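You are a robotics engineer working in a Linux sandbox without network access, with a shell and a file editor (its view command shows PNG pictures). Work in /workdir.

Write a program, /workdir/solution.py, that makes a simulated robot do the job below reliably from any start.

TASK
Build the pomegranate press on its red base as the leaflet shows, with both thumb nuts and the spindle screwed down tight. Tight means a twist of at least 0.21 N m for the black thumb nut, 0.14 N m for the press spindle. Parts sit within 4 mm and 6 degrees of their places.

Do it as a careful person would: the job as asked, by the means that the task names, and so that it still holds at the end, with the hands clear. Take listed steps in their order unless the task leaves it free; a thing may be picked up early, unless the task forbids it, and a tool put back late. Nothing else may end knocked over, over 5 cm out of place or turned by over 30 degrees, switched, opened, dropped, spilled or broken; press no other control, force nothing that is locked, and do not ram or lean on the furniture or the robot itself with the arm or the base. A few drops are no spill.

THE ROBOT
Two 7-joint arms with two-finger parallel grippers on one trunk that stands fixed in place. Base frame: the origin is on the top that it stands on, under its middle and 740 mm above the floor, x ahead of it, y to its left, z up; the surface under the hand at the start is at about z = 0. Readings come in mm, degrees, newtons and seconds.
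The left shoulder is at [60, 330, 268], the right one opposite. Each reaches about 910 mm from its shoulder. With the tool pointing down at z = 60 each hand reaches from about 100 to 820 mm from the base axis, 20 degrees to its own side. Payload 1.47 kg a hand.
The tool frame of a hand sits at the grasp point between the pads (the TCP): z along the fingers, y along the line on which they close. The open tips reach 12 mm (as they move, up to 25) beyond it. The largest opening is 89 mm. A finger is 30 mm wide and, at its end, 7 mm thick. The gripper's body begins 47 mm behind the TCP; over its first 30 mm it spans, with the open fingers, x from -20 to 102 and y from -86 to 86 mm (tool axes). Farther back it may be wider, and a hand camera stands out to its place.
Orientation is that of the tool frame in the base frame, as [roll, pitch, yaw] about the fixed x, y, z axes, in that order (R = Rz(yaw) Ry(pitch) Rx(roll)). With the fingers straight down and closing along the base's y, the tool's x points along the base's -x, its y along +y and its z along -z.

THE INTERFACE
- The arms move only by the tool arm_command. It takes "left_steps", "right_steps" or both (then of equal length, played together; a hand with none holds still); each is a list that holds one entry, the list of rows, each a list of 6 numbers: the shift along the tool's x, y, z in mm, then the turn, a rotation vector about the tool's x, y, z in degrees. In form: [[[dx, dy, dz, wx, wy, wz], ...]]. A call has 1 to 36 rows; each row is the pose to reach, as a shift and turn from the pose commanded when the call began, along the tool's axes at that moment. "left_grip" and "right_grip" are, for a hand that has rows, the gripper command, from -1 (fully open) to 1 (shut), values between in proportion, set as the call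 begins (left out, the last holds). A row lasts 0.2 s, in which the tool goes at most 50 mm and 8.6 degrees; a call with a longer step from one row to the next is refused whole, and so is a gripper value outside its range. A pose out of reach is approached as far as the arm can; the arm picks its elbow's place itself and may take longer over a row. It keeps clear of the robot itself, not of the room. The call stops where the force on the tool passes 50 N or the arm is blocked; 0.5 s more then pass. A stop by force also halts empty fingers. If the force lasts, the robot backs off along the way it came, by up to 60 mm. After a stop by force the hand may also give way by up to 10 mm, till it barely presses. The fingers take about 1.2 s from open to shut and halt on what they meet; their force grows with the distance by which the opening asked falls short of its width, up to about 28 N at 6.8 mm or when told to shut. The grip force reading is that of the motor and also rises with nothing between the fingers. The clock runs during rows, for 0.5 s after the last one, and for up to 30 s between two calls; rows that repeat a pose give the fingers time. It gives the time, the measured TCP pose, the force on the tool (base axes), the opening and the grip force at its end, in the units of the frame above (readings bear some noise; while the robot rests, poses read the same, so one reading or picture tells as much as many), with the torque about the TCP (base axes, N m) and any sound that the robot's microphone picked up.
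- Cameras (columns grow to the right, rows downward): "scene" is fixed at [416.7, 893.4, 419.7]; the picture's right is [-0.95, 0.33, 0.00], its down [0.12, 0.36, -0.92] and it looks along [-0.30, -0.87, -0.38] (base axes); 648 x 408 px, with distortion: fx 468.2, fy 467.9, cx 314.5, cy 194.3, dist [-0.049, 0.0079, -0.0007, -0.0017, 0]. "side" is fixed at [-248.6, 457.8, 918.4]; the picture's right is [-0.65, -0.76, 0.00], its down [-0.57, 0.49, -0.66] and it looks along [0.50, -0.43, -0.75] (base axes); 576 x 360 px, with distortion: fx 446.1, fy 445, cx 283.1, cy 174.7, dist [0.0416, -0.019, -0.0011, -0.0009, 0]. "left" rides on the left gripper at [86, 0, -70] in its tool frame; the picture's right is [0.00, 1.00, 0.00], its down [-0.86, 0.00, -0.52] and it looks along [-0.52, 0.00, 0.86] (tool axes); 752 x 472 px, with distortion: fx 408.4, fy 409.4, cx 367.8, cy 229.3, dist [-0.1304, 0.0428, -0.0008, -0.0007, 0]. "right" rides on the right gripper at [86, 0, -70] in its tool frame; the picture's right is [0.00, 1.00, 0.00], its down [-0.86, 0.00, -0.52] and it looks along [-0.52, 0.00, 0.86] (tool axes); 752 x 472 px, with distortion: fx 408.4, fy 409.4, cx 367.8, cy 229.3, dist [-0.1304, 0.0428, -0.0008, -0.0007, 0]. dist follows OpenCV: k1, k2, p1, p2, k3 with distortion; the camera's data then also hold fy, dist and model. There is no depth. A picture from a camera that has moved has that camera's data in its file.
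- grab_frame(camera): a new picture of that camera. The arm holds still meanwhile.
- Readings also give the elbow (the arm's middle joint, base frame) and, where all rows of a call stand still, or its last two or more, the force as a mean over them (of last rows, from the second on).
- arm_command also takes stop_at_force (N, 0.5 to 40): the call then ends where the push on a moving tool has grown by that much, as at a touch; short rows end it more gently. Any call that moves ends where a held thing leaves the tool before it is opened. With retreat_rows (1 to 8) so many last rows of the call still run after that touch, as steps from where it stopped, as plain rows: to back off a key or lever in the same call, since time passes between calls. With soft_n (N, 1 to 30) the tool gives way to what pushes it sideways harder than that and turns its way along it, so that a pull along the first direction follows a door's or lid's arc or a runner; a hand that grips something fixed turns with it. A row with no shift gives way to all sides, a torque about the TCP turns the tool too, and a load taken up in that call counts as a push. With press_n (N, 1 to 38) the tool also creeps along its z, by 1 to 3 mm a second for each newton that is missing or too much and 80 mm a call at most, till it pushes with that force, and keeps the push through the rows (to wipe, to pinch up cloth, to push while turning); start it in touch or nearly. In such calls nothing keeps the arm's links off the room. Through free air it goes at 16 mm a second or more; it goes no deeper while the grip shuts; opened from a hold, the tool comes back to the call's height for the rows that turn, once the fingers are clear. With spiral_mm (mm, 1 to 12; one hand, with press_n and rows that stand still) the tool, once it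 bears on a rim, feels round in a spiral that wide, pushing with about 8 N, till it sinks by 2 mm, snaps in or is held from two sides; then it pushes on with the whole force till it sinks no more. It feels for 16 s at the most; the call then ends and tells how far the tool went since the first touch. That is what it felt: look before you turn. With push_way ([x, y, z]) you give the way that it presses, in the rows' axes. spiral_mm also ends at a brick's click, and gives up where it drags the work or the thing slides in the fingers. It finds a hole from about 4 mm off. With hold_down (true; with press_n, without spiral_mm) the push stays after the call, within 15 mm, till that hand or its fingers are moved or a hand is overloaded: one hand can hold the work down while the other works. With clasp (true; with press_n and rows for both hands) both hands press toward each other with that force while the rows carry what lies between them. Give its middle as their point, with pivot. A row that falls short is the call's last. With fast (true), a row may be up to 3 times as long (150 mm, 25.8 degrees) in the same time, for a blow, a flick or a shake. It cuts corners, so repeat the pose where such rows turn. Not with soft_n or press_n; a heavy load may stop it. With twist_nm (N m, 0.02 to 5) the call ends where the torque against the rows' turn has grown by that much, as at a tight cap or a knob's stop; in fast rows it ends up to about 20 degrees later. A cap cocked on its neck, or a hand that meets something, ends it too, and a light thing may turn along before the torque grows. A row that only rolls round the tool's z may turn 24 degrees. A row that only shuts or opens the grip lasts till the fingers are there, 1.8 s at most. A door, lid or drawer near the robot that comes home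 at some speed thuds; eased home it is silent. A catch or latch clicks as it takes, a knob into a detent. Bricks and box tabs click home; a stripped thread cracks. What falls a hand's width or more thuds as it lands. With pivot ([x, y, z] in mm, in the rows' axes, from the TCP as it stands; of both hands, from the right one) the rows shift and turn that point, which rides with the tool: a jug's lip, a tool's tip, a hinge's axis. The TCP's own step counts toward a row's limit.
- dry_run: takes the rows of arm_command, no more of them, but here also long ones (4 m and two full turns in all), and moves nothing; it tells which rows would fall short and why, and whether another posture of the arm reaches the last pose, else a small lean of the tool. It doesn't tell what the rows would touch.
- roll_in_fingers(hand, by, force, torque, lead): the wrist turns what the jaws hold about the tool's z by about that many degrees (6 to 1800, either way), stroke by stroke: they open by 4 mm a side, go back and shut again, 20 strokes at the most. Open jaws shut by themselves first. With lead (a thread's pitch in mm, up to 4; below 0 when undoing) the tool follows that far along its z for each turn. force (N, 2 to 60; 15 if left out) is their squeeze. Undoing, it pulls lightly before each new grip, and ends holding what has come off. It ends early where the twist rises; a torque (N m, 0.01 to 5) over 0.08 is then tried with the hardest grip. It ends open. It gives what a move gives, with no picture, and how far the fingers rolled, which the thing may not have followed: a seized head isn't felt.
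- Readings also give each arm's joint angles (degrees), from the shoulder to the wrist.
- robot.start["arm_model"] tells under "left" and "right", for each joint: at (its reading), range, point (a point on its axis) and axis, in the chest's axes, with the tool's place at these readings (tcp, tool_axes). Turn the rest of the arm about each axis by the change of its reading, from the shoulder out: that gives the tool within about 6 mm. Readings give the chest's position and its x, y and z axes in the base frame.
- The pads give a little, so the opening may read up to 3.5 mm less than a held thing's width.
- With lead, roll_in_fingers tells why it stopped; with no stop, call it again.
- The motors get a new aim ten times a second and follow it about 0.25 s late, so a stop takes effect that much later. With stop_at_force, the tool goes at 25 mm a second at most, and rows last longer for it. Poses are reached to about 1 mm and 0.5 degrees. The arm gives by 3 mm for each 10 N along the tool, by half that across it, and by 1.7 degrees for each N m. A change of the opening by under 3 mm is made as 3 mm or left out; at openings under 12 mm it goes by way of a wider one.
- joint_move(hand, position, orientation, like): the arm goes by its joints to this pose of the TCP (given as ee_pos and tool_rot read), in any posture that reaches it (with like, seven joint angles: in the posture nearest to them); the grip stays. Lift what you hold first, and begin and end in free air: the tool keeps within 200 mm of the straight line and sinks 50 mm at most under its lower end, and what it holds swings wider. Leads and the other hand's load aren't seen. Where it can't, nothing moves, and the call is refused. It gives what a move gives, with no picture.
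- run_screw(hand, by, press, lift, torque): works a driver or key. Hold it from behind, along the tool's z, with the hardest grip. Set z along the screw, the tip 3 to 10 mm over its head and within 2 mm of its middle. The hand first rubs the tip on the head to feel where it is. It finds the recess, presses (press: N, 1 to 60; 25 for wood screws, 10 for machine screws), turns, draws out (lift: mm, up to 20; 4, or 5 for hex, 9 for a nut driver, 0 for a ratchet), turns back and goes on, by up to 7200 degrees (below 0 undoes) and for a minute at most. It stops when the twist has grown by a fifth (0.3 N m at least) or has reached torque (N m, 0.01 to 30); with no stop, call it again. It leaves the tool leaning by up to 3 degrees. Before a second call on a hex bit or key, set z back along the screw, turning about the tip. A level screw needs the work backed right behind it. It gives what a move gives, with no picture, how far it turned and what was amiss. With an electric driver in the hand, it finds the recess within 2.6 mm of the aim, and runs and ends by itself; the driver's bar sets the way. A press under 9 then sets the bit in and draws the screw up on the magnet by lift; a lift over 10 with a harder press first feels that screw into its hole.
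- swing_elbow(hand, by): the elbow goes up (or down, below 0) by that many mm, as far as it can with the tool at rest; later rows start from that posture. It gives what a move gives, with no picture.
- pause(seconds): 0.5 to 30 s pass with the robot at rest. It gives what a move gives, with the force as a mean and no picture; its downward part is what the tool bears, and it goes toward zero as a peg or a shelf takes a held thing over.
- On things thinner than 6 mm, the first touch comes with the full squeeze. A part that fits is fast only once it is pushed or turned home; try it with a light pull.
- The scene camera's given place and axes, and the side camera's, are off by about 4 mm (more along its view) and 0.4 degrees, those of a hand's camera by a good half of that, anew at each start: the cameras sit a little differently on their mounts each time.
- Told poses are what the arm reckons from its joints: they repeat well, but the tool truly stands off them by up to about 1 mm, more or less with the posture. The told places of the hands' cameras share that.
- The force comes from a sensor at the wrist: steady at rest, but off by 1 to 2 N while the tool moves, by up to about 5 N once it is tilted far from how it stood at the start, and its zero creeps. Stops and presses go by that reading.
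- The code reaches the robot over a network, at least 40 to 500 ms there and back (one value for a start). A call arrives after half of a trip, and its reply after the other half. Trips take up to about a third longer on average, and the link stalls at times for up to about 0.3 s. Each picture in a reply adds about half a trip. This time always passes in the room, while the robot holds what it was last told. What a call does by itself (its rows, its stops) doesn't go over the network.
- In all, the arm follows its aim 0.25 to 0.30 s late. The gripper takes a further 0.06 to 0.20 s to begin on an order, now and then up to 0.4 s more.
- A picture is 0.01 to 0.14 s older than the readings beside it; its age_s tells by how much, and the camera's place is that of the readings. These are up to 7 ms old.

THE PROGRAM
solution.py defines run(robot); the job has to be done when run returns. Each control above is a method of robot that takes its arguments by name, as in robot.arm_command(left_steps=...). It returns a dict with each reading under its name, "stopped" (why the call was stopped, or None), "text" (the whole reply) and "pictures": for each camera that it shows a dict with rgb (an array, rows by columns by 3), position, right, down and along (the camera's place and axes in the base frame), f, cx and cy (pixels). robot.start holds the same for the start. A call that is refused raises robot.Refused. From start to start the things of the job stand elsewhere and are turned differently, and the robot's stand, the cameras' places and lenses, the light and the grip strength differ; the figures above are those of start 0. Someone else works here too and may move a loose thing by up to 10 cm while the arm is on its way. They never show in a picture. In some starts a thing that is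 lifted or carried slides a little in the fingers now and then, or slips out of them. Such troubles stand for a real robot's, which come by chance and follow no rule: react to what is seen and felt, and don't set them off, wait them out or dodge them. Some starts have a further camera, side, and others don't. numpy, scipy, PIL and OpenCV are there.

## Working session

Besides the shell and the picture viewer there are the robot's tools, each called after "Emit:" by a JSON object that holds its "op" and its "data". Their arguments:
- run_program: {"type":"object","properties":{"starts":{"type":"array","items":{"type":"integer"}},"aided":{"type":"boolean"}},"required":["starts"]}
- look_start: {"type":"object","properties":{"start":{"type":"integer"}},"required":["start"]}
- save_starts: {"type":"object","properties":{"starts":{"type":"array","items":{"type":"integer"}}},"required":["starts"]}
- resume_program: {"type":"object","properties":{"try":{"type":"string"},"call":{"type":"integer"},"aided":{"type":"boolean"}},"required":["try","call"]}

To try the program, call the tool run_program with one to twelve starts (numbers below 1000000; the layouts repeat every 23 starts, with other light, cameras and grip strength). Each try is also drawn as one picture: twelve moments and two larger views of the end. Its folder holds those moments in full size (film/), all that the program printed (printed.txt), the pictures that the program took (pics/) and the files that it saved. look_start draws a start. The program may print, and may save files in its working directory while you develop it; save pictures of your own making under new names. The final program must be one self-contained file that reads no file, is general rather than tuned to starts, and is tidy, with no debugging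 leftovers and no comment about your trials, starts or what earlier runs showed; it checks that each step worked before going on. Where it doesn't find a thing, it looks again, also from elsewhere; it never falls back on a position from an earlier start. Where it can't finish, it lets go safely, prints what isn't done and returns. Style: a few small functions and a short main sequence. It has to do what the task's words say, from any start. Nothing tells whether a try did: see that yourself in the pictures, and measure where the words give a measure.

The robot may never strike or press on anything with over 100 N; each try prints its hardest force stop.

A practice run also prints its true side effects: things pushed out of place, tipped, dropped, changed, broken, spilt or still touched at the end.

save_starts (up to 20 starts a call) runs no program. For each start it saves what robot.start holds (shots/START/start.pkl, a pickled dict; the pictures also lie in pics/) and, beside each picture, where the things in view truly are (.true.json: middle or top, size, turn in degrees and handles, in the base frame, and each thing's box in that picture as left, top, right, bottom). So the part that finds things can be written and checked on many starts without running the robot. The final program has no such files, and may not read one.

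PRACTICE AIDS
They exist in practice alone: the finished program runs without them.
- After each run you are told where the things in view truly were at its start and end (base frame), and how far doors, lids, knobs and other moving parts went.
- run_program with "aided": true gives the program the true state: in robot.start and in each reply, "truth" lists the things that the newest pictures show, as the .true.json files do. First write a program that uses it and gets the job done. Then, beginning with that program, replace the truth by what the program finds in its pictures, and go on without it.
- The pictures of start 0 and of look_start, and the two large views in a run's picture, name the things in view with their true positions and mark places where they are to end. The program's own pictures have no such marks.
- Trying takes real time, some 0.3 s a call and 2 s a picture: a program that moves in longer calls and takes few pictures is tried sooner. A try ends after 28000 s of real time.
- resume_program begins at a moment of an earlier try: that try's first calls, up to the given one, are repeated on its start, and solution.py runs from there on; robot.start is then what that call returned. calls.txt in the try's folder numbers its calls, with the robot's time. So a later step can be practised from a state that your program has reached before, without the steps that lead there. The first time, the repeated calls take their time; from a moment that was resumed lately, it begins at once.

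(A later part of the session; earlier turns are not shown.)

```bash
cd /workdir; pkill -f t_any.py; cat tmp/any1.txt tmp/any2.txt; wc -l src/*.py; cat src/a_geometry.py src/b_parts.py
```

```text
 0 juice beaker  [ 216 -250   27] tilt 90 | spot 0 d 8 | q 0.69 err 0.2 tilt 90 | 40s
 0 black spacer  [240 144  30] tilt 90 | spot 0 d 5 | q 0.83 err 2.0 tilt 87 | 27s
 0 brass spacer  [ 347 -173   13] tilt 82 | spot 0 d 3 | q 0.72 err 0.3 tilt 82 | 26s
 0 funnel bridge [246 433  13] tilt 175 | spot 0 d 11 | q 0.83 err 2.0 tilt 5 | 37s
 0 drip spout    [241  84  39] tilt 49 | spot 0 d 16 | q 0.77 err 0.9 tilt 48 | 56s
 0 crossbar      [259 250   7] tilt 0 | spot 2 d 15 | q 0.91 err 2.2 tilt 0 | 43s
 0 spindle       [ 259 -144   10] tilt 94 | spot 0 d 26 | q 0.63 err 0.5 tilt 95 | 140s
 2 black spacer  [351  -3  33] tilt 0 | spot 0 d 13 | q 0.84 err 3.4 tilt 0 | 43s
 2 seed basket   [262 157  47] tilt 93 | spot 0 d 21 | q 0.56 err 1.4 tilt 85 | 55s
 2 crossbar      [310  85  45] tilt 24 | spot 0 d 25 | q 0.80 err 1.0 tilt 25 | 56s
 2 thumb nut     [407 205  15] tilt 90 | spot 0 d 3 | q 0.71 err 0.4 tilt 90 | 42s
 2 spindle       [408 -90  30] tilt 136 | spot 0 d 14 | q 0.64 err 1.6 tilt 136 | 121s
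 4 juice beaker  [126 110  27] tilt 90 | spot 0 d 8 | q 0.44 err 15.0 tilt 97 | 31s
 4 black spacer  [379  60  10] tilt 90 | spot 0 d 16 | q 0.88 err 1.4 tilt 90 | 25s
11 black spacer  [ 398 -156   10] tilt 90 | spot 0 d 5 | q 0.75 err 1.1 tilt 90 | 30s
11 brass spacer  [335 -51   7] tilt 90 | spot 0 d 6 | q 0.62 err 2.2 tilt 90 | 30s
11 funnel bridge [358 220  22] tilt 15 | spot 0 d 10 | q 0.83 err 0.3 tilt 15 | 37s
11 drip spout    [261 108  39] tilt 47 | spot 0 d 14 | q 0.75 err 0.8 tilt 47 | 42s
11 seed basket   [ 223 -247   26] tilt 90 | spot 0 d 9 | q 0.60 err 1.1 tilt 90 | 41s
11 spindle       [380  86  10] tilt 94 | spot 0 d 21 | q 0.61 err 1.4 tilt 95 | 126s
13 black spacer  [304 228  10] tilt 90 | spot 0 d 7 | q 0.87 err 2.0 tilt 90 | 43s
13 brass spacer  [333  19   7] tilt 90 | spot 0 d 6 | q 0.71 err 0.9 tilt 90 | 44s
13 funnel bridge [367 124   5] tilt 180 | spot 0 d 7 | q 0.89 err 1.2 tilt 0 | 65s
13 seed basket   [251  87  45] tilt 0 | spot 3 d 14 | q 0.86 err 1.2 tilt 0 | 50s
13 thumb nut     [330 195  15] tilt 90 | spot 0 d 32 | q 0.77 err 1.5 tilt 90 | 43s
13 spindle       [ 315 -315   19] tilt 94 | spot 0 d 25 | q 0.61 err 2.1 tilt 90 | 124s
15 juice beaker  [241  68  50] tilt 10 | spot 0 d 18 | q 0.69 err 1.5 tilt 8 | 33s
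15 black spacer  [ 106 -107   10] tilt 90 | spot 0 d 4 | q 0.83 err 0.4 tilt 90 | 27s
  187 src/a_geometry.py
  140 src/b_parts.py
  135 src/c_vision.py
  175 src/d_search.py
  177 src/e_arm.py
  150 src/f_bench.py
  457 src/g_job.py
 1421 total
"""Builds the pomegranate press on its base, part by part, guided by the two hand cameras.

Lengths are in mm and angles in degrees. A pose is a 4 x 4 matrix in the robot's base frame.
A part's own frame lies in the middle of its underside, with x along its length and z up.
"""
from contextlib import suppress
from dataclasses import dataclass, field, replace
from functools import cached_property
from itertools import islice, product

import cv2
import numpy as np
from numpy.linalg import inv, norm
from scipy.spatial.transform import Rotation


class Trouble(Exception):
    """A step did not work out."""


# ---------------------------------------------------------------- poses

def pose(x=0, y=0, z=0, roll=0, pitch=0, yaw=0):
    T = np.eye(4)
    T[:3, :3] = Rotation.from_euler('xyz', [roll, pitch, yaw], degrees=True).as_matrix()
    T[:3, 3] = x, y, z
    return T


def from_row(row):
    """The pose given by a shift and a rotation vector."""
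    T = pose(*row[:3])
    T[:3, :3] = Rotation.from_rotvec(row[3:], degrees=True).as_matrix()
    return T


def to_row(T):
    return np.r_[T[:3, 3], Rotation.from_matrix(T[:3, :3]).as_rotvec(degrees=True)]


def between(A, B, share):
    return A @ from_row(share * to_row(inv(A) @ B))


def apply(T, points):
    return points @ T[:3, :3].T + T[:3, 3]


def wrap(angle):
    return (angle + 180) % 360 - 180


def heading(T):
    return np.degrees(np.arctan2(-T[0, 1], T[1, 1]))


def tilt(T):
    return np.degrees(np.arccos(T[2, 2].clip(-1, 1)))


def is_level(T):
    """Whether a thing stands on one end or lies flat on its side."""
    return abs(wrap(4 * tilt(T))) < 2


def direction(angle):
    return np.array([np.cos(np.radians(angle)), np.sin(np.radians(angle))])


def apart(A, B):
    """The distance between two poses as seen from above."""
    return norm(A[:2, 3] - B[:2, 3])


def raised(T, by):
    return pose(z=by) @ T


def at_height(T, z):
    return raised(T, z - T[2, 3])


def pointing_down(x, y, z, yaw, lean=0):
    """A hand pose; a lean of 25 makes its camera look straight down."""
    return pose(x, y, z, 0, lean, yaw) @ pose(pitch=180)


# ---------------------------------------------------------------- shapes

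def circle(x, radius, z):
    """Edge points, each as a place and a direction."""
    a = np.linspace(0, 2 * np.pi, int(16 + 2 * radius), endpoint=False)
    return np.c_[x + radius * np.cos(a), radius * np.sin(a), z + 0 * a, -np.sin(a), np.cos(a), 0 * a]


def segment(start, end, spacing=2.5):
    way = np.subtract(end, start)
    n = int(norm(way) / spacing) + 1
    return np.c_[start + np.outer((np.arange(n) + .5) / n, way), np.tile(way / norm(way), (n, 1))]


def rectangle(a, b, z):
    corners = [(a, b, z), (-a, b, z), (-a, -b, z), (a, -b, z)]
    return np.vstack([segment(corners[i - 1], corners[i]) for i in range(4)])


def rounded(edges, eye, middle, rounding):
    """Grows a solid's top and bottom edges by their rounding; rounded ones show only in its silhouette."""
    outward = np.cross(edges[:, 3:], eye - edges[:, :3])
    outward *= (np.sign((outward * np.cross(edges[:, 3:], (0, 0, 1))).sum(1)) / norm(outward, axis=1))[:, None]
    edges[:, :3] += rounding * outward
    return edges[rounding * outward[:, 2] * (edges[:, 2] - middle) >= 0]


def flanks(eye, x, radius, low, high):
    """The two straight sides of an upright cylinder as seen from the eye."""
    toward = np.arctan2(eye[1], eye[0] - x)
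    spread = np.arccos(radius / max(radius, np.hypot(eye[1], eye[0] - x)))
    feet = [(x + radius * np.cos(a), radius * np.sin(a)) for a in (toward - spread, toward + spread)]
    return np.vstack([segment((*foot, low), (*foot, high)) for foot in feet])


def sight_lines(points, eye, reach):
    """Samples on the way from each point to the eye, closer together near the point."""
    way = eye - points
    share = np.linspace(0, 1, 60) ** 2 * reach / norm(way, axis=1)[:, None]
    return points[:, None] + way[:, None] * np.minimum(share, 1)[..., None]


@dataclass(eq=False)
class Shape:
    name: str
    colour: str
    patch: tuple                                    # radius and height of a ring that shows this colour
    stands_at: float                                # height of its underside at the start
    cylinders: list = field(default_factory=list)   # x, radius, low, high, rounding
    slabs: list = field(default_factory=list)       # half length, half width, low, high, rounding
    rims: list = field(default_factory=list)        # x, radius, z
    bore: float = 0                                 # the inner radius of a cup whose floor can be seen
    sides: str = ''                                 # the colour of its sides, where that is another

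    @property
    def height(self):
        return max(solid[3] for solid in self.cylinders + self.slabs)

    @property
    def flip(self):
        return pose(z=self.height, pitch=180)

    @cached_property
    def corners(self):
        """Points on all its top and bottom edges."""
        edges = [circle(x, radius, z) for x, radius, *ends, _ in self.cylinders for z in ends]
        return np.vstack(edges + [rectangle(a, b, z) for a, b, *ends, _ in self.slabs for z in ends])[:, :3]

    def lying(self, attitude):
        """The pose in which it rests on the table in this attitude, with its middle over the origin."""
        T = attitude @ pose(z=-self.height / 2)
        return raised(T, -apply(T, self.corners)[:, 2].min())

    def contains(self, points, skin=.2):
        x, y, z = np.moveaxis(points, -1, 0)
        inside = np.zeros(x.shape, bool)
        for at, radius, low, high, r in self.cylinders:
            inside |= np.max([np.hypot(x - at, y) - radius, low - z, z - high], 0) < -skin - .3 * r
        for a, b, low, high, r in self.slabs:
            inside |= np.max([abs(x) - a, abs(y) - b, low - z, z - high], 0) < -skin - .3 * r
        return inside

    def outline(self, eye):
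        """The edge points that face the eye, which is given in the shape's own frame."""
        edges = [circle(x, radius, z) for x, radius, z in self.rims
                 if (eye[2] - z if z else -eye[2]) > norm(eye[:2] - (x, 0)) / 8]
        for x, radius, low, high, r in self.cylinders:
            edges += [rounded(circle(x, radius - r, z), eye, (low + high) / 2, r) for z in (low + r, high - r)]
            edges += [flanks(eye, x, radius, low + r, high - r)]
        for a, b, low, high, r in self.slabs:
            edges += [rounded(rectangle(a - r, b - r, z), eye, (low + high) / 2, r) for z in (low + r, high - r)]
            if abs(eye[2]) < norm(eye[:2]) / 2.5:
                edges += [segment((x, y, low + r), (x, y, high - r), 1.5) for x in (-a, a) for y in (r - b, b - r)]
        edges = np.vstack(edges)
        edges = edges[~self.contains(sight_lines(edges[:, :3], eye, 70)).any(1)]
        if self.bore and eye[2] > self.height:
            floor = circle(0, self.bore, 1)
            at_mouth = floor[:, :2] + (eye[:2] - floor[:, :2]) * self.height / eye[2]
            edges = np.vstack([edges, floor[norm(at_mouth, axis=1) < self.bore - 1]])
        return edges


# Ranges of redness, blueness and lightness, as logarithms relative to the table's wood.
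COLOURS = {'red': ((0, .15, -3), (3, .7, 1)), 'brass': ((-.4, -3, -2), (.4, -.2, 2)),
           'black': ((-.45, .17, -2), (-.08, .55, -.15)), 'grey': ((-.45, .15, -1.6), (-.08, .55, .3)),
           'white': ((-.45, .15, -.6), (-.08, .55, 2)), 'brown': ((-.12, .05, -1.5), (.3, .35, -.1)),
           'steel': ((-.45, .12, -2), (-.05, .55, 2))}

ROD, ROD_TOP = 78, 194
BASE = Shape('base', 'red', (44, 20), 0, [(x, 3.85, 20, 191, .1) for x in (-ROD, ROD)], [(105, 57.5, 0, 20, 3)],
             [(x, 3, ROD_TOP) for x in (-ROD, ROD)])
ROD_END = Shape('rod', 'grey', (2, ROD_TOP), 0, [(0, 3.85, 165, 191, .1)], [], [(0, 3, ROD_TOP)])
BEAKER = Shape('juice beaker', 'grey', (15, 52), 0, [(0, 27.9, 1.6, 52, 0)], [], [(0, 26.4, 52)], 26.4, 'steel')
BLACK = Shape('black spacer', 'black', (7, 66), 9, [(0, 10.85, 0, 65.8, .2)], [], [(0, 4.5, 66)])
BRASS = Shape('brass spacer', 'brass', (6.2, 78), 9, [(0, 7.9, 0, 78, 0)], [], [(0, 4.45, 78)])
BRIDGE = Shape('funnel bridge', 'white', (28, 10), 13, [(0, 34.95, 0, 10, 0)], [(91.8, 13.75, .5, 8.8, 0)],
               [(0, 21.75, 10), (-ROD, 5, 8.8), (ROD, 5, 8.8)])
SPOUT = Shape('drip spout', 'white', (15, 44), 12, [(0, 29.9, 27, 44, 0), (0, 20.8, 15, 27, 0), (0, 5.2, 0, 15, 0)], [],
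              [(0, 27.75, 44), (0, 3.9, 0)])
BASKET = Shape('seed basket', 'red', (15, 50), 0, [(0, 25.85, 1.6, 50, 0)], [], [(0, 24.2, 50)], sides='steel')
PLUNGER = Shape('plunger', 'brown', (11, 34), 0, [(0, 22.4, 1.6, 7, 0), (0, 12.35, 7, 34, 0)], [], [(0, 9.3, 34)])
CROSSBAR = Shape('crossbar', 'brass', (9, 14.5), 14, [], [(91.9, 13.9, 0, 14, 0)],
                 [(0, 12.45, 14.5), (0, 5.55, 14.5), (-ROD, 4.85, 14), (ROD, 4.85, 14)], sides='red')
NUT = Shape('thumb nut', 'black', (8, 18), 0, [(0, 15.1, -1, 17.3, 3.2)], [], [(0, 13.1, 18), (0, 13.8, 0), (0, 4.7, 0)])
SPINDLE = Shape('spindle', 'black', (4, 67), 12, [(0, 4.95, 1, 29, 1.4), (0, 10.45, 27, 32, 0), (0, 6.95, 34, 49, 0)],
                [(27.8, 7.83, 49, 66.75, 3.8)])
CROWN = Shape('mill crown', 'white', (15, 50), 0, [(0, 27, 0, 50, 3)], [], [(0, 3.5, 50)])
BARS = (BRIDGE, CROSSBAR)
REVERSIBLE = (BLACK, BRASS, BRIDGE)


@dataclass(eq=False)
class Thing:
    shape: Shape
    pose: np.ndarray
    stray: bool = False             # whether it had to be searched for

    @property
    def middle(self):
        return self.pose @ pose(z=self.shape.height / 2)


@dataclass(eq=False)
class Step:
    shape: Shape
    along: float                    # its place along the base
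    entry: float                    # height of its underside as it meets what it goes onto or into
    seat: float                     # height of its underside in the end
    grip_height: float
    width: float
    onto: Shape = None              # what it is centred on by sight, unless it hides that from the camera
    leans: tuple = (0, -15, -30)    # leans of the hand to choose from
    yaws: tuple = ()                # turns of the hand on the part to choose from; any if empty
    shifts: tuple = (0,)            # places along the part to choose from for the grip
    play: float = 16                # how much wider than the part the fingers open for it
    pitch: float = 0                # of its thread
    torque: float = 0               # N m

    @property
    def rest(self):
        """The height of its underside when it has been set down, before any turning."""
        return self.seat + self.pitch * THREAD_TURN / 360


THREAD_TURN = 2100                  # about how far the nuts and the spindle turn from first touch to tight
BAR_LEANS = (0, -6, -12, -18)
RING_YAWS = tuple(end + side * off for end in (0, 180) for side in (-1, 1) for off in (20, 25, 30, 35))
STEPS = [
    Step(BEAKER, 0, 30, 20, 36, 56, BASE),
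    *(Step(BLACK, x, ROD_TOP, 20, 54, 22, ROD_END, leans=(-38,)) for x in (-ROD, ROD)),
    Step(BRIDGE, 0, ROD_TOP, 85, 7, 70, BASE, leans=BAR_LEANS, yaws=RING_YAWS),
    Step(SPOUT, 0, 95, 69, 40, 60, BRIDGE),
    Step(BASKET, 0, 113, 99, 36, 52, SPOUT),
    Step(PLUNGER, 0, 149, 131, 31.5, 25, BASKET),
    *(Step(BRASS, x, ROD_TOP, 94, 66, 16, ROD_END) for x in (-ROD, ROD)),
    Step(CROSSBAR, 0, ROD_TOP, 172, 8, 28, leans=BAR_LEANS, yaws=(0, 180), shifts=(0, -20, 20, -36, 36), play=8),
    *(Step(NUT, x, ROD_TOP, 186, 14, 30, ROD_END, leans=(0, -6), pitch=1.25, torque=.38) for x in (-ROD, ROD)),
    Step(SPINDLE, 0, 186.5, 159, 59, 56, CROSSBAR, leans=(0, -6), yaws=(90, 270), pitch=1.5, torque=.32),
]


# ---------------------------------------------------------------- the gripper

CAMERA = pose(86, 0, -70, pitch=-31.13) @ pose(yaw=90)


def fingertip(opening):
    """How far the fingertips reach beyond the TCP."""
    return np.sqrt(55 ** 2 - (opening / 2 - 9) ** 2) - 30


def finger_boxes(opening):
    """Boxes in the tool frame, each as the low and high ends of x, y and z."""
    a, t = opening / 2, fingertip(opening)
    one = np.array([(-15, 15, a, a + 7, t - 11, t), (-15, 15, a, a + 14, t - 40, t - 11),
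                    (-15, 15, a, a + 26, t - 60, t - 35), (-15, 15, 0, .8 * a + 53, t - 85, t - 60)])
    return np.vstack([one, one[:, [0, 1, 3, 2, 4, 5]] * [1, 1, -1, -1, 1, 1]])


def finger_edges(opening):
    t, edges = fingertip(opening), []
    for side in (-1, 1):
        pad, back, knuckle = (side * (opening / 2 + d) for d in (.16, 7.05, 13.83))
        edges += [segment((15.39, pad + 2.5 * side, t - 1.67), (15.39, back - .7 * side, t - 1.67), .8),
                  segment((12, pad, t - .52), (-11, pad, t - .52), 1.5),
                  segment((15.39, back, t - 3), (15.39, back, t - 16), 1.1),
                  segment((-15.08, pad, t - 4), (-15.08, pad, t - 32), 1.8),
                  segment((7.61, knuckle, t - 16), (7.61, knuckle, t - 32), 1.6)]
    return np.vstack(edges)


def pads(opening):
    """The middle of the gripping faces, in the tool frame."""
    return pose(z=fingertip(opening) - 10)


def hand_boxes(opening):
    body = [(-21, 30, -50, 50, -82, -47), (-37, 37, -50, 50, -150, -82), (-56, -33, -16, 16, -118, -82),
            (74, 110, -16, 16, -101, -65), (30, 92, -10, 10, -117, -101), (-45, 45, -45, 45, -310, -150)]
    return np.vstack([finger_boxes(opening), body])


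def post(x, y, radius, low, high):
    """Points on an upright cylinder."""
    rings = [circle(x, radius, z)[::3, :3] + (0, y, 0) for z in np.arange(high, low, -np.clip(radius / 3, 8, 20))]
    return np.vstack(rings + [(x, y, high)])


def surface(thing):
    posts = [post(x, 0, radius, low, high) for x, radius, low, high, _ in thing.shape.cylinders]
    slabs = [rectangle(a, b, high)[::3, :3] for a, b, _, high, _ in thing.shape.slabs]
    return apply(thing.pose, np.vstack(posts + slabs))


def clearance(T, boxes, obstacles):
    """The distance from boxes at pose T to the nearest obstacle point, up to 20 mm; below 0 if they overlap."""
    points = apply(inv(T), obstacles)
    points = points[((points > boxes[:, ::2].min(0) - 20) & (points < boxes[:, 1::2].max(0) + 20)).all(1), None]
    outside = np.maximum(boxes[:, ::2] - points, points - boxes[:, 1::2])
    return (norm(outside.clip(0), axis=2) + outside.max(2).clip(None, 0)).min(initial=20)
```

```bash
cd /workdir; cat src/c_vision.py src/d_search.py
```

```text
# ---------------------------------------------------------------- vision

SEEN = .38      # the share of a thing's edges that must show for it to count as there
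SURE = .48      # the same where it may lie anyhow
CELL = 1.25
TABLE_X, TABLE_Y = np.arange(-80, 620, CELL), np.arange(-520, 640, CELL)


def carried(T, edges):
    return np.c_[apply(T, edges[:, :3]), edges[:, 3:] @ T[:3, :3].T]


class View:
    """A picture from a hand camera."""

    def __init__(self, picture, hand, mount, opening):
        self.lens, self.hand, self.wood = picture, hand, None
        self.camera = hand @ mount
        self.eye = self.camera[:3, 3]
        self.image = cv2.GaussianBlur(picture['rgb'].astype(np.float32), (0, 0), .7)
        self.free = np.pad(np.ones(np.subtract(self.image.shape[:2], 8), np.uint8), 4)
        for box in finger_boxes(opening) if opening else ():
            corners = np.array(np.meshgrid(*box.reshape(3, 2))).reshape(3, -1).T
            cv2.fillConvexPoly(self.free, cv2.convexHull(self.pixels(apply(hand, corners)).astype(np.int32)), 0)

    def pixels(self, points):
        local = apply(inv(self.camera), points)
        x, y = np.moveaxis(local[..., :2] / np.maximum(local[..., 2:], 1), -1, 0)
        k1, k2, p1, p2, k3 = self.lens['dist']
        r = np.minimum(x * x + y * y, 3)
        bend = 1 + r * (k1 + r * (k2 + r * k3))
        u = x * bend + 2 * p1 * x * y + p2 * (r + 2 * x * x)
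        v = y * bend + 2 * p2 * x * y + p1 * (r + 2 * y * y)
        return np.stack([self.lens['f'] * u + self.lens['cx'], self.lens['fy'] * v + self.lens['cy']], -1).clip(-1e4, 1e4)

    def edge_pixels(self, edges):
        """Where edge points show in the picture, and the way across the edge there."""
        at = self.pixels(edges[..., :3])
        across = (self.pixels(edges[..., :3] + .1 * edges[..., 3:]) - at)[..., ::-1] * (1, -1)
        return at, across / (norm(across, axis=-1, keepdims=True) + 1e-9)

    def shows(self, points):
        return sample(self.free, self.pixels(points), cv2.INTER_NEAREST) > 0

    def table_colour(self):
        points = np.mgrid[100:420:8, -400:450:8, 0:1].reshape(3, -1).T
        return np.median(sample(self.image, self.pixels(points[self.shows(points)])), 0) + 2

    def tones(self, image):
        """Redness, blueness and lightness of colours from this picture."""
        return cv2.transform(cv2.log((image + 2) / self.wood), np.array([(1., -1, 0), (0, -1, 1), (0, 1, 0)]))

    def tones_at(self, points, hiding=()):
        """The tones where these points show; NaN where they are out of view or one of the things shows."""
        at, free = self.pixels(points), self.free.copy()
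        for thing in hiding:
            cv2.fillConvexPoly(free, cv2.convexHull(self.pixels(apply(thing.pose, thing.shape.corners)).astype(int)), 0)
        tones = self.tones(sample(cv2.GaussianBlur(self.image, (0, 0), 2), at, cv2.INTER_LINEAR))
        return np.where(sample(free, at, cv2.INTER_NEAREST)[..., None], tones, np.nan)

    def nearest_edges(self, at, across, reach):
        """For each pixel, the offset of the best edge across it, and how distinct that edge is (0 to 1)."""
        steps = np.arange(-reach - 1, reach + 1.01, .25)
        line = at[:, None] + steps[:, None] * across[:, None]
        along = across[:, None, ::-1] * (1, -1)
        before, middle, after = (sample(self.image, line + k * along) for k in (-1, 0, 1))
        profile = (before + middle + after) / 3
        slope = norm(profile[:, 4:] - profile[:, :-4], axis=2)
        peak = (slope[:, 1:-1] >= slope[:, 2:]) & (slope[:, 1:-1] > slope[:, :-2])
        k = np.argmax(peak * slope[:, 1:-1] * np.exp(-(steps[3:-3] / reach) ** 2), 1)
        i = np.arange(len(k))
        left, top, right = slope[i, k], slope[i, k + 1], slope[i, k + 2]
        offset = steps[k + 3] + .125 * (left - right) / np.minimum(left - 2 * top + right, -1e-6)
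        askew = norm((after - before)[i, k + 3], axis=1)
        return offset.clip(-reach, reach), peak[i, k] * top ** 2 / (top ** 2 + askew ** 2 + 16)


def sample(image, at, method=cv2.INTER_CUBIC):
    rows = at.astype(np.float32).reshape(len(at), -1, 2)
    chunks = [cv2.remap(image, rows[i:i + 30000], None, method) for i in range(0, len(rows), 30000)]
    return np.concatenate(chunks).reshape(at.shape[:-1] + image.shape[2:])


def has_colour(tones, colour):
    low, high = COLOURS[colour]
    return ((low <= tones) & (tones <= high)).all(-1)


def seen_edges(view, shape, T, others=()):
    """The edges of a shape at pose T that neither the fingers nor the other things hide."""
    edges = shape.outline(apply(inv(T), view.eye))
    points = apply(T, edges[:, :3])
    seen = view.shows(points)
    lines = sight_lines(points, view.eye, 300)
    for other in others:
        seen &= ~other.shape.contains(apply(inv(other.pose), lines), -.5).any(1)
    return edges[seen]


def fit(views, edges_of, guess, spread, reaches):
    """Moves a pose until its edges lie on those in the pictures.

    spread tells how far the guess may be off, as a shift and turn along its own axes.
    Returns the pose and the share of the edges that the pictures bear out.
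    """
    T, prior = guess, np.diag(1 / np.square(spread))
    for reach in reaches:
        found = []
        for view in views:
            edges = edges_of(view, T)
            if len(edges):
                at, across = view.edge_pixels(carried(T, edges))
                slopes = [((view.pixels(apply(T @ from_row(d / 1000), edges[:, :3])) - at) * across).sum(1) * 1000
                          for d in np.eye(6)]
                found.append(np.column_stack([*view.nearest_edges(at, across, reach), *slopes]))
        if sum(map(len, found)) < 15:
            return guess, 0
        found = np.vstack(found)
        offset, strength, J, step = found[:, 0], found[:, 1], found[:, 2:], np.zeros(6)
        for _ in range(6):
            weight = strength / (1 + ((offset - J @ step) * 4 / reach) ** 2)
            step = np.linalg.solve(J.T @ (J * weight[:, None]) + prior,
                                   J.T @ (weight * offset) - prior @ to_row(inv(guess) @ T))
        T = T @ from_row(step)
    return T, np.mean(strength * (abs(offset - J @ step) < 1.2))


def camera_mount(picture, opening):
    """The camera's true place on the hand, from where the open fingers show."""
    view = View(picture, np.eye(4), CAMERA, 0)
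    edges = carried(inv(CAMERA), finger_edges(opening))
    T, _ = fit([view], lambda *_: edges, CAMERA, (3, 3, 3, .3, .3, .3), (25, 20, 12, 8, 4, 2, 2))
    return CAMERA @ inv(T) @ CAMERA


def edge_directions(image, blur):
    """The doubled angle of the edge at each pixel, as a vector that is about 1 long on clear edges."""
    x, y = cv2.Sobel(image, -1, 1, 0, scale=.125), cv2.Sobel(image, -1, 0, 1, scale=.125)
    xx, yy, xy = (cv2.GaussianBlur(cv2.transform(a, np.ones((1, 3))), (0, 0), blur) for a in (x * x, y * y, x * y))
    return np.dstack([xx - yy, 2 * xy]) / (xx + yy + 12 / blur)[..., None]


def doubled(across):
    x, y = np.moveaxis(across, -1, 0)
    return np.stack([x * x - y * y, 2 * x * y], -1)


def correlate(plane, edges, weights):
    """The weighted mean of a map over the given edge points, for every place that they can be shifted to."""
    cells = np.round(edges[:, 1::-1] / CELL).astype(int)
    half = abs(cells).max()
    kernel = np.zeros((2 * half + 1,) * 2)
    np.add.at(kernel, tuple((cells + half).T), weights / len(edges))
    return cv2.filter2D(np.float32(plane), -1, kernel)


def map_from_above(views, shape):
    """Edge directions and the shape's colour over the table, at the height of the shape's top face."""
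    x, y = (axis.reshape(-1, 8).mean(1) for axis in (TABLE_X, TABLE_Y))
    grid = np.dstack(np.broadcast_arrays(x, y[:, None], shape.stands_at + shape.patch[1]))
    total = 0
    for view in views:
        at = cv2.resize(np.float32(view.pixels(grid)), None, fx=8, fy=8)
        seen, image = sample(view.free, at, cv2.INTER_NEAREST), sample(view.image, at, cv2.INTER_LINEAR)
        coloured = has_colour(view.tones(image), shape.colour)
        total = total + np.dstack([edge_directions(image, .7), coloured, seen]) * seen[..., None]
    return total[..., :2] / (total[..., 3:] + .01), total[..., 2] / (total[..., 3] + .01)


def match_from_above(views, shape):
    """For each place on the table, how well the shape's top face matches the pictures there, and at which yaw."""
    directions, coloured = map_from_above(views, shape)
    top = shape.outline(np.array([0, .1, 1e4]))
    top = top[abs(top[:, 2] - shape.patch[1]) < 5]
    best, best_yaw = np.zeros((2, *coloured.shape), np.float32)
    for yaw in np.arange(-180, 0, 200 / shape.slabs[0][0] if shape.slabs else 180):
        edges = carried(pose(yaw=yaw), top)
        score = sum(correlate(directions[..., i], edges, -doubled(edges[:, 3:5])[:, i]) for i in (0, 1))
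        best_yaw[score > best] = yaw
        best = np.maximum(best, score)
    within = correlate(coloured, circle(0, *shape.patch), 1)
    around = correlate(coloured, circle(0, norm(top[:, :2], axis=1).max() + 8, 0), 1)
    return best * np.minimum(within / .6, 1) * (1 - around / 2), best_yaw


def find(views, shape, how_many, known):
    """Up to so many things of this shape that stand upright somewhere clear of the known ones."""
    score, yaw = match_from_above(views, shape)
    found, tried = [], [thing.pose for thing in known]
    while len(found) < how_many:
        for T in tried:
            score[np.hypot(TABLE_X - T[0, 3], TABLE_Y[:, None] - T[1, 3]) < 24] = 0
        row, column = np.unravel_index(score.argmax(), score.shape)
        if score[row, column] < .45:
            break
        tried.append(pose(TABLE_X[column], TABLE_Y[row], shape.stands_at, yaw=yaw[row, column]))
        T, quality = fit_resting(views, shape, tried[-1], known)
        if quality > SEEN:
            found.append(Thing(shape, T))
    return found


def changed_spots(views, earlier, shape, known):
    """The places that look different from earlier, those of the shape's colour first."""
    x, y = np.mgrid[30:560:5, -420:560:5]
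    share = 0
    for z in 12, 35:
        grid = np.dstack(np.broadcast_arrays(x, y, z))
        before = np.array([np.zeros(grid.shape), *(view.tones_at(grid) for view in earlier)])
        now = np.array([view.tones_at(grid, known) for view in views])
        gaps = np.fmin.reduce(norm((now[:, None] - before) * (1, 1, .25), axis=4), 1)
        votes = (gaps > .13) * (.5 + .5 * has_colour(now, shape.sides or shape.colour))
        share = np.maximum(share, votes.sum(0) / (np.isfinite(gaps).sum(0) + .5))
    score = cv2.GaussianBlur(share ** 2, (0, 0), np.ptp(shape.corners, axis=0).max() / 25)
    while score.max() > .06:
        spot = x.flat[score.argmax()], y.flat[score.argmax()]
        score[np.hypot(x - spot[0], y - spot[1]) < 45] = 0
        yield pose(*spot)


def attitudes(shape):
    """Ways that a dropped part may lie, in groups that are tipped alike."""
    tips, yaws = ((0, 12, 24), range(0, 360, 6)) if shape in BARS else (range(0, 181, 15), range(0, 360, 12))
    for tip in tips:
        spins = range(0, 180, 45) if shape.slabs and tip % 180 else (0,)
        yield [pose(pitch=tip, yaw=yaw) @ pose(yaw=spin) for spin in spins
               for yaw in (yaws if tip % 180 or shape.slabs else (0,))]


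def likely_poses(views, shape, spot):
    """The poses near a spot in which the shape's outline matches the pictures best, two for each tilt."""
    shifts = np.mgrid[-33:34:3, -33:34:3, 0:21:10].reshape(3, -1).T
    middle = (*spot[:2, 3], 20)
    maps = [np.dstack([edge_directions(view.image, 2), has_colour(view.tones(view.image), shape.sides or shape.colour)])
            * view.free[..., None] for view in views]
    offsets = [(view.pixels(middle + shifts) - view.pixels(np.array(middle)))[:, None] for view in views]

    def match(attitude):
        T, score = pose(*spot[:2, 3]) @ shape.lying(attitude), 0
        for view, image, offset in zip(views, maps, offsets):
            edges = shape.outline(apply(inv(T), view.eye))
            at, across = view.edge_pixels(carried(T, edges[::len(edges) // 50 + 1]))
            on, within = (sample(image, offset + p, cv2.INTER_NEAREST) for p in (at, .75 * at + .25 * at.mean(0)))
            score += (on[..., :2] * doubled(across)).sum(2).mean(1) * (1 + within[..., 2].mean(1))
        return score.max(), pose(*shifts[score.argmax()]) @ T

    return [T for group in attitudes(shape) for _, T in sorted(map(match, group), key=lambda m: -m[0])[:2]]


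def fit_dropped(views, shape, spot, others):
    """The pose of a part that lies anyhow near a spot. In doubt, it is level."""
    guesses = [spot, spot @ shape.flip, *likely_poses(views, shape, spot @ pose(z=shape.height / 2))]
    fits = [fit_shape(views, shape, T, (4, 4, 4, tip, tip, 6), others, (reach, 4, 3, 2, 2, 1.5))
            for T in guesses for tip in ((6, .01) if is_level(T) else (6,)) for reach in (3, 7)]

    def merit(fitted):
        T, quality = fitted
        top = [view.tones_at(apply(T, circle(0, *shape.patch)[None, :, :3])) for view in views]
        wrong_way_up = tilt(T) < 30 and shape.sides and has_colour(np.array(top), shape.colour).mean() < .3
        edges = sum(len(seen_edges(view, shape, T, others)) for view in views)
        return (quality - SEEN + .04 * is_level(T) - .2 * bool(wrong_way_up)) * edges

    T, quality = max(fits, key=merit)
    return T @ shape.flip if shape in REVERSIBLE and tilt(T) > 90 else T, quality


def fit_shape(views, shape, guess, spread, others, reaches=(8, 5, 3, 2, 1.5)):
    """Like fit, with the spread along level axes."""
    level = pose(*guess[:3, 3], yaw=heading(guess))
    local = inv(level) @ guess
    T, quality = fit(views, lambda view, T: carried(local, seen_edges(view, shape, T @ local, others)), level, spread,
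                     reaches)
    return T @ local, quality


def fit_resting(views, shape, guess, others):
    """The pose of a thing that may have been shifted or turned, but not tipped."""
    return fit_shape(views, shape, guess, (3, 3, .7, .01, .01, 3 if shape.slabs or tilt(guess) > 1 else .01), others)


def fit_placed(views, shape, guess, others):
    """The pose of an upright thing whose height is known."""
    return fit_shape(views, shape, guess, (2, 2, .02, .002, .002, .7 if shape.slabs else .002), others)


def fit_held(view, shape, guess, grip):
    """The pose of a held part, which may have slid between the pads or swivelled about the line joining them."""
    local = inv(grip) @ guess

    def refine(start, swivel=3.):
        spread = (2, .5, 2, .5, swivel, 3 if shape in (BRIDGE, SPINDLE) else .5)
        return fit([view], lambda _, T: carried(local, seen_edges(view, shape, T @ local)), start, spread,
                   (10, 6, 4, 3, 2, 2))

    edges = carried(local, seen_edges(view, shape, guess))[::2]
    slips = [grip @ pose(x, 0, z, pitch=pitch, yaw=yaw) for yaw in ((-6, -3, 0, 3, 6) if shape is BRIDGE else (0,))
             for x in range(-6, 7, 3) for z in range(-6, 10, 3) for pitch in range(-36, 37, 3)]
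    at, across = view.edge_pixels(np.array([carried(T, edges) for T in slips]))
    scores = (sample(edge_directions(view.image, 3), at) * doubled(across)).sum(2).mean(1)
    T, quality = refine(grip)
    for start in [raised(grip, -down) for down in (4, 7, 10)] + [slips[k] for k in np.argsort(-scores)[:5]]:
        other, its_quality = refine(start)
        if its_quality > quality + .1:
            T, quality = other, its_quality
    if shape not in BARS and abs(to_row(inv(grip) @ T)[4]) < 2:
        T[:3, :3] = grip[:3, :3]
        T, quality = refine(T, swivel=.02)
    return T @ local, quality
```

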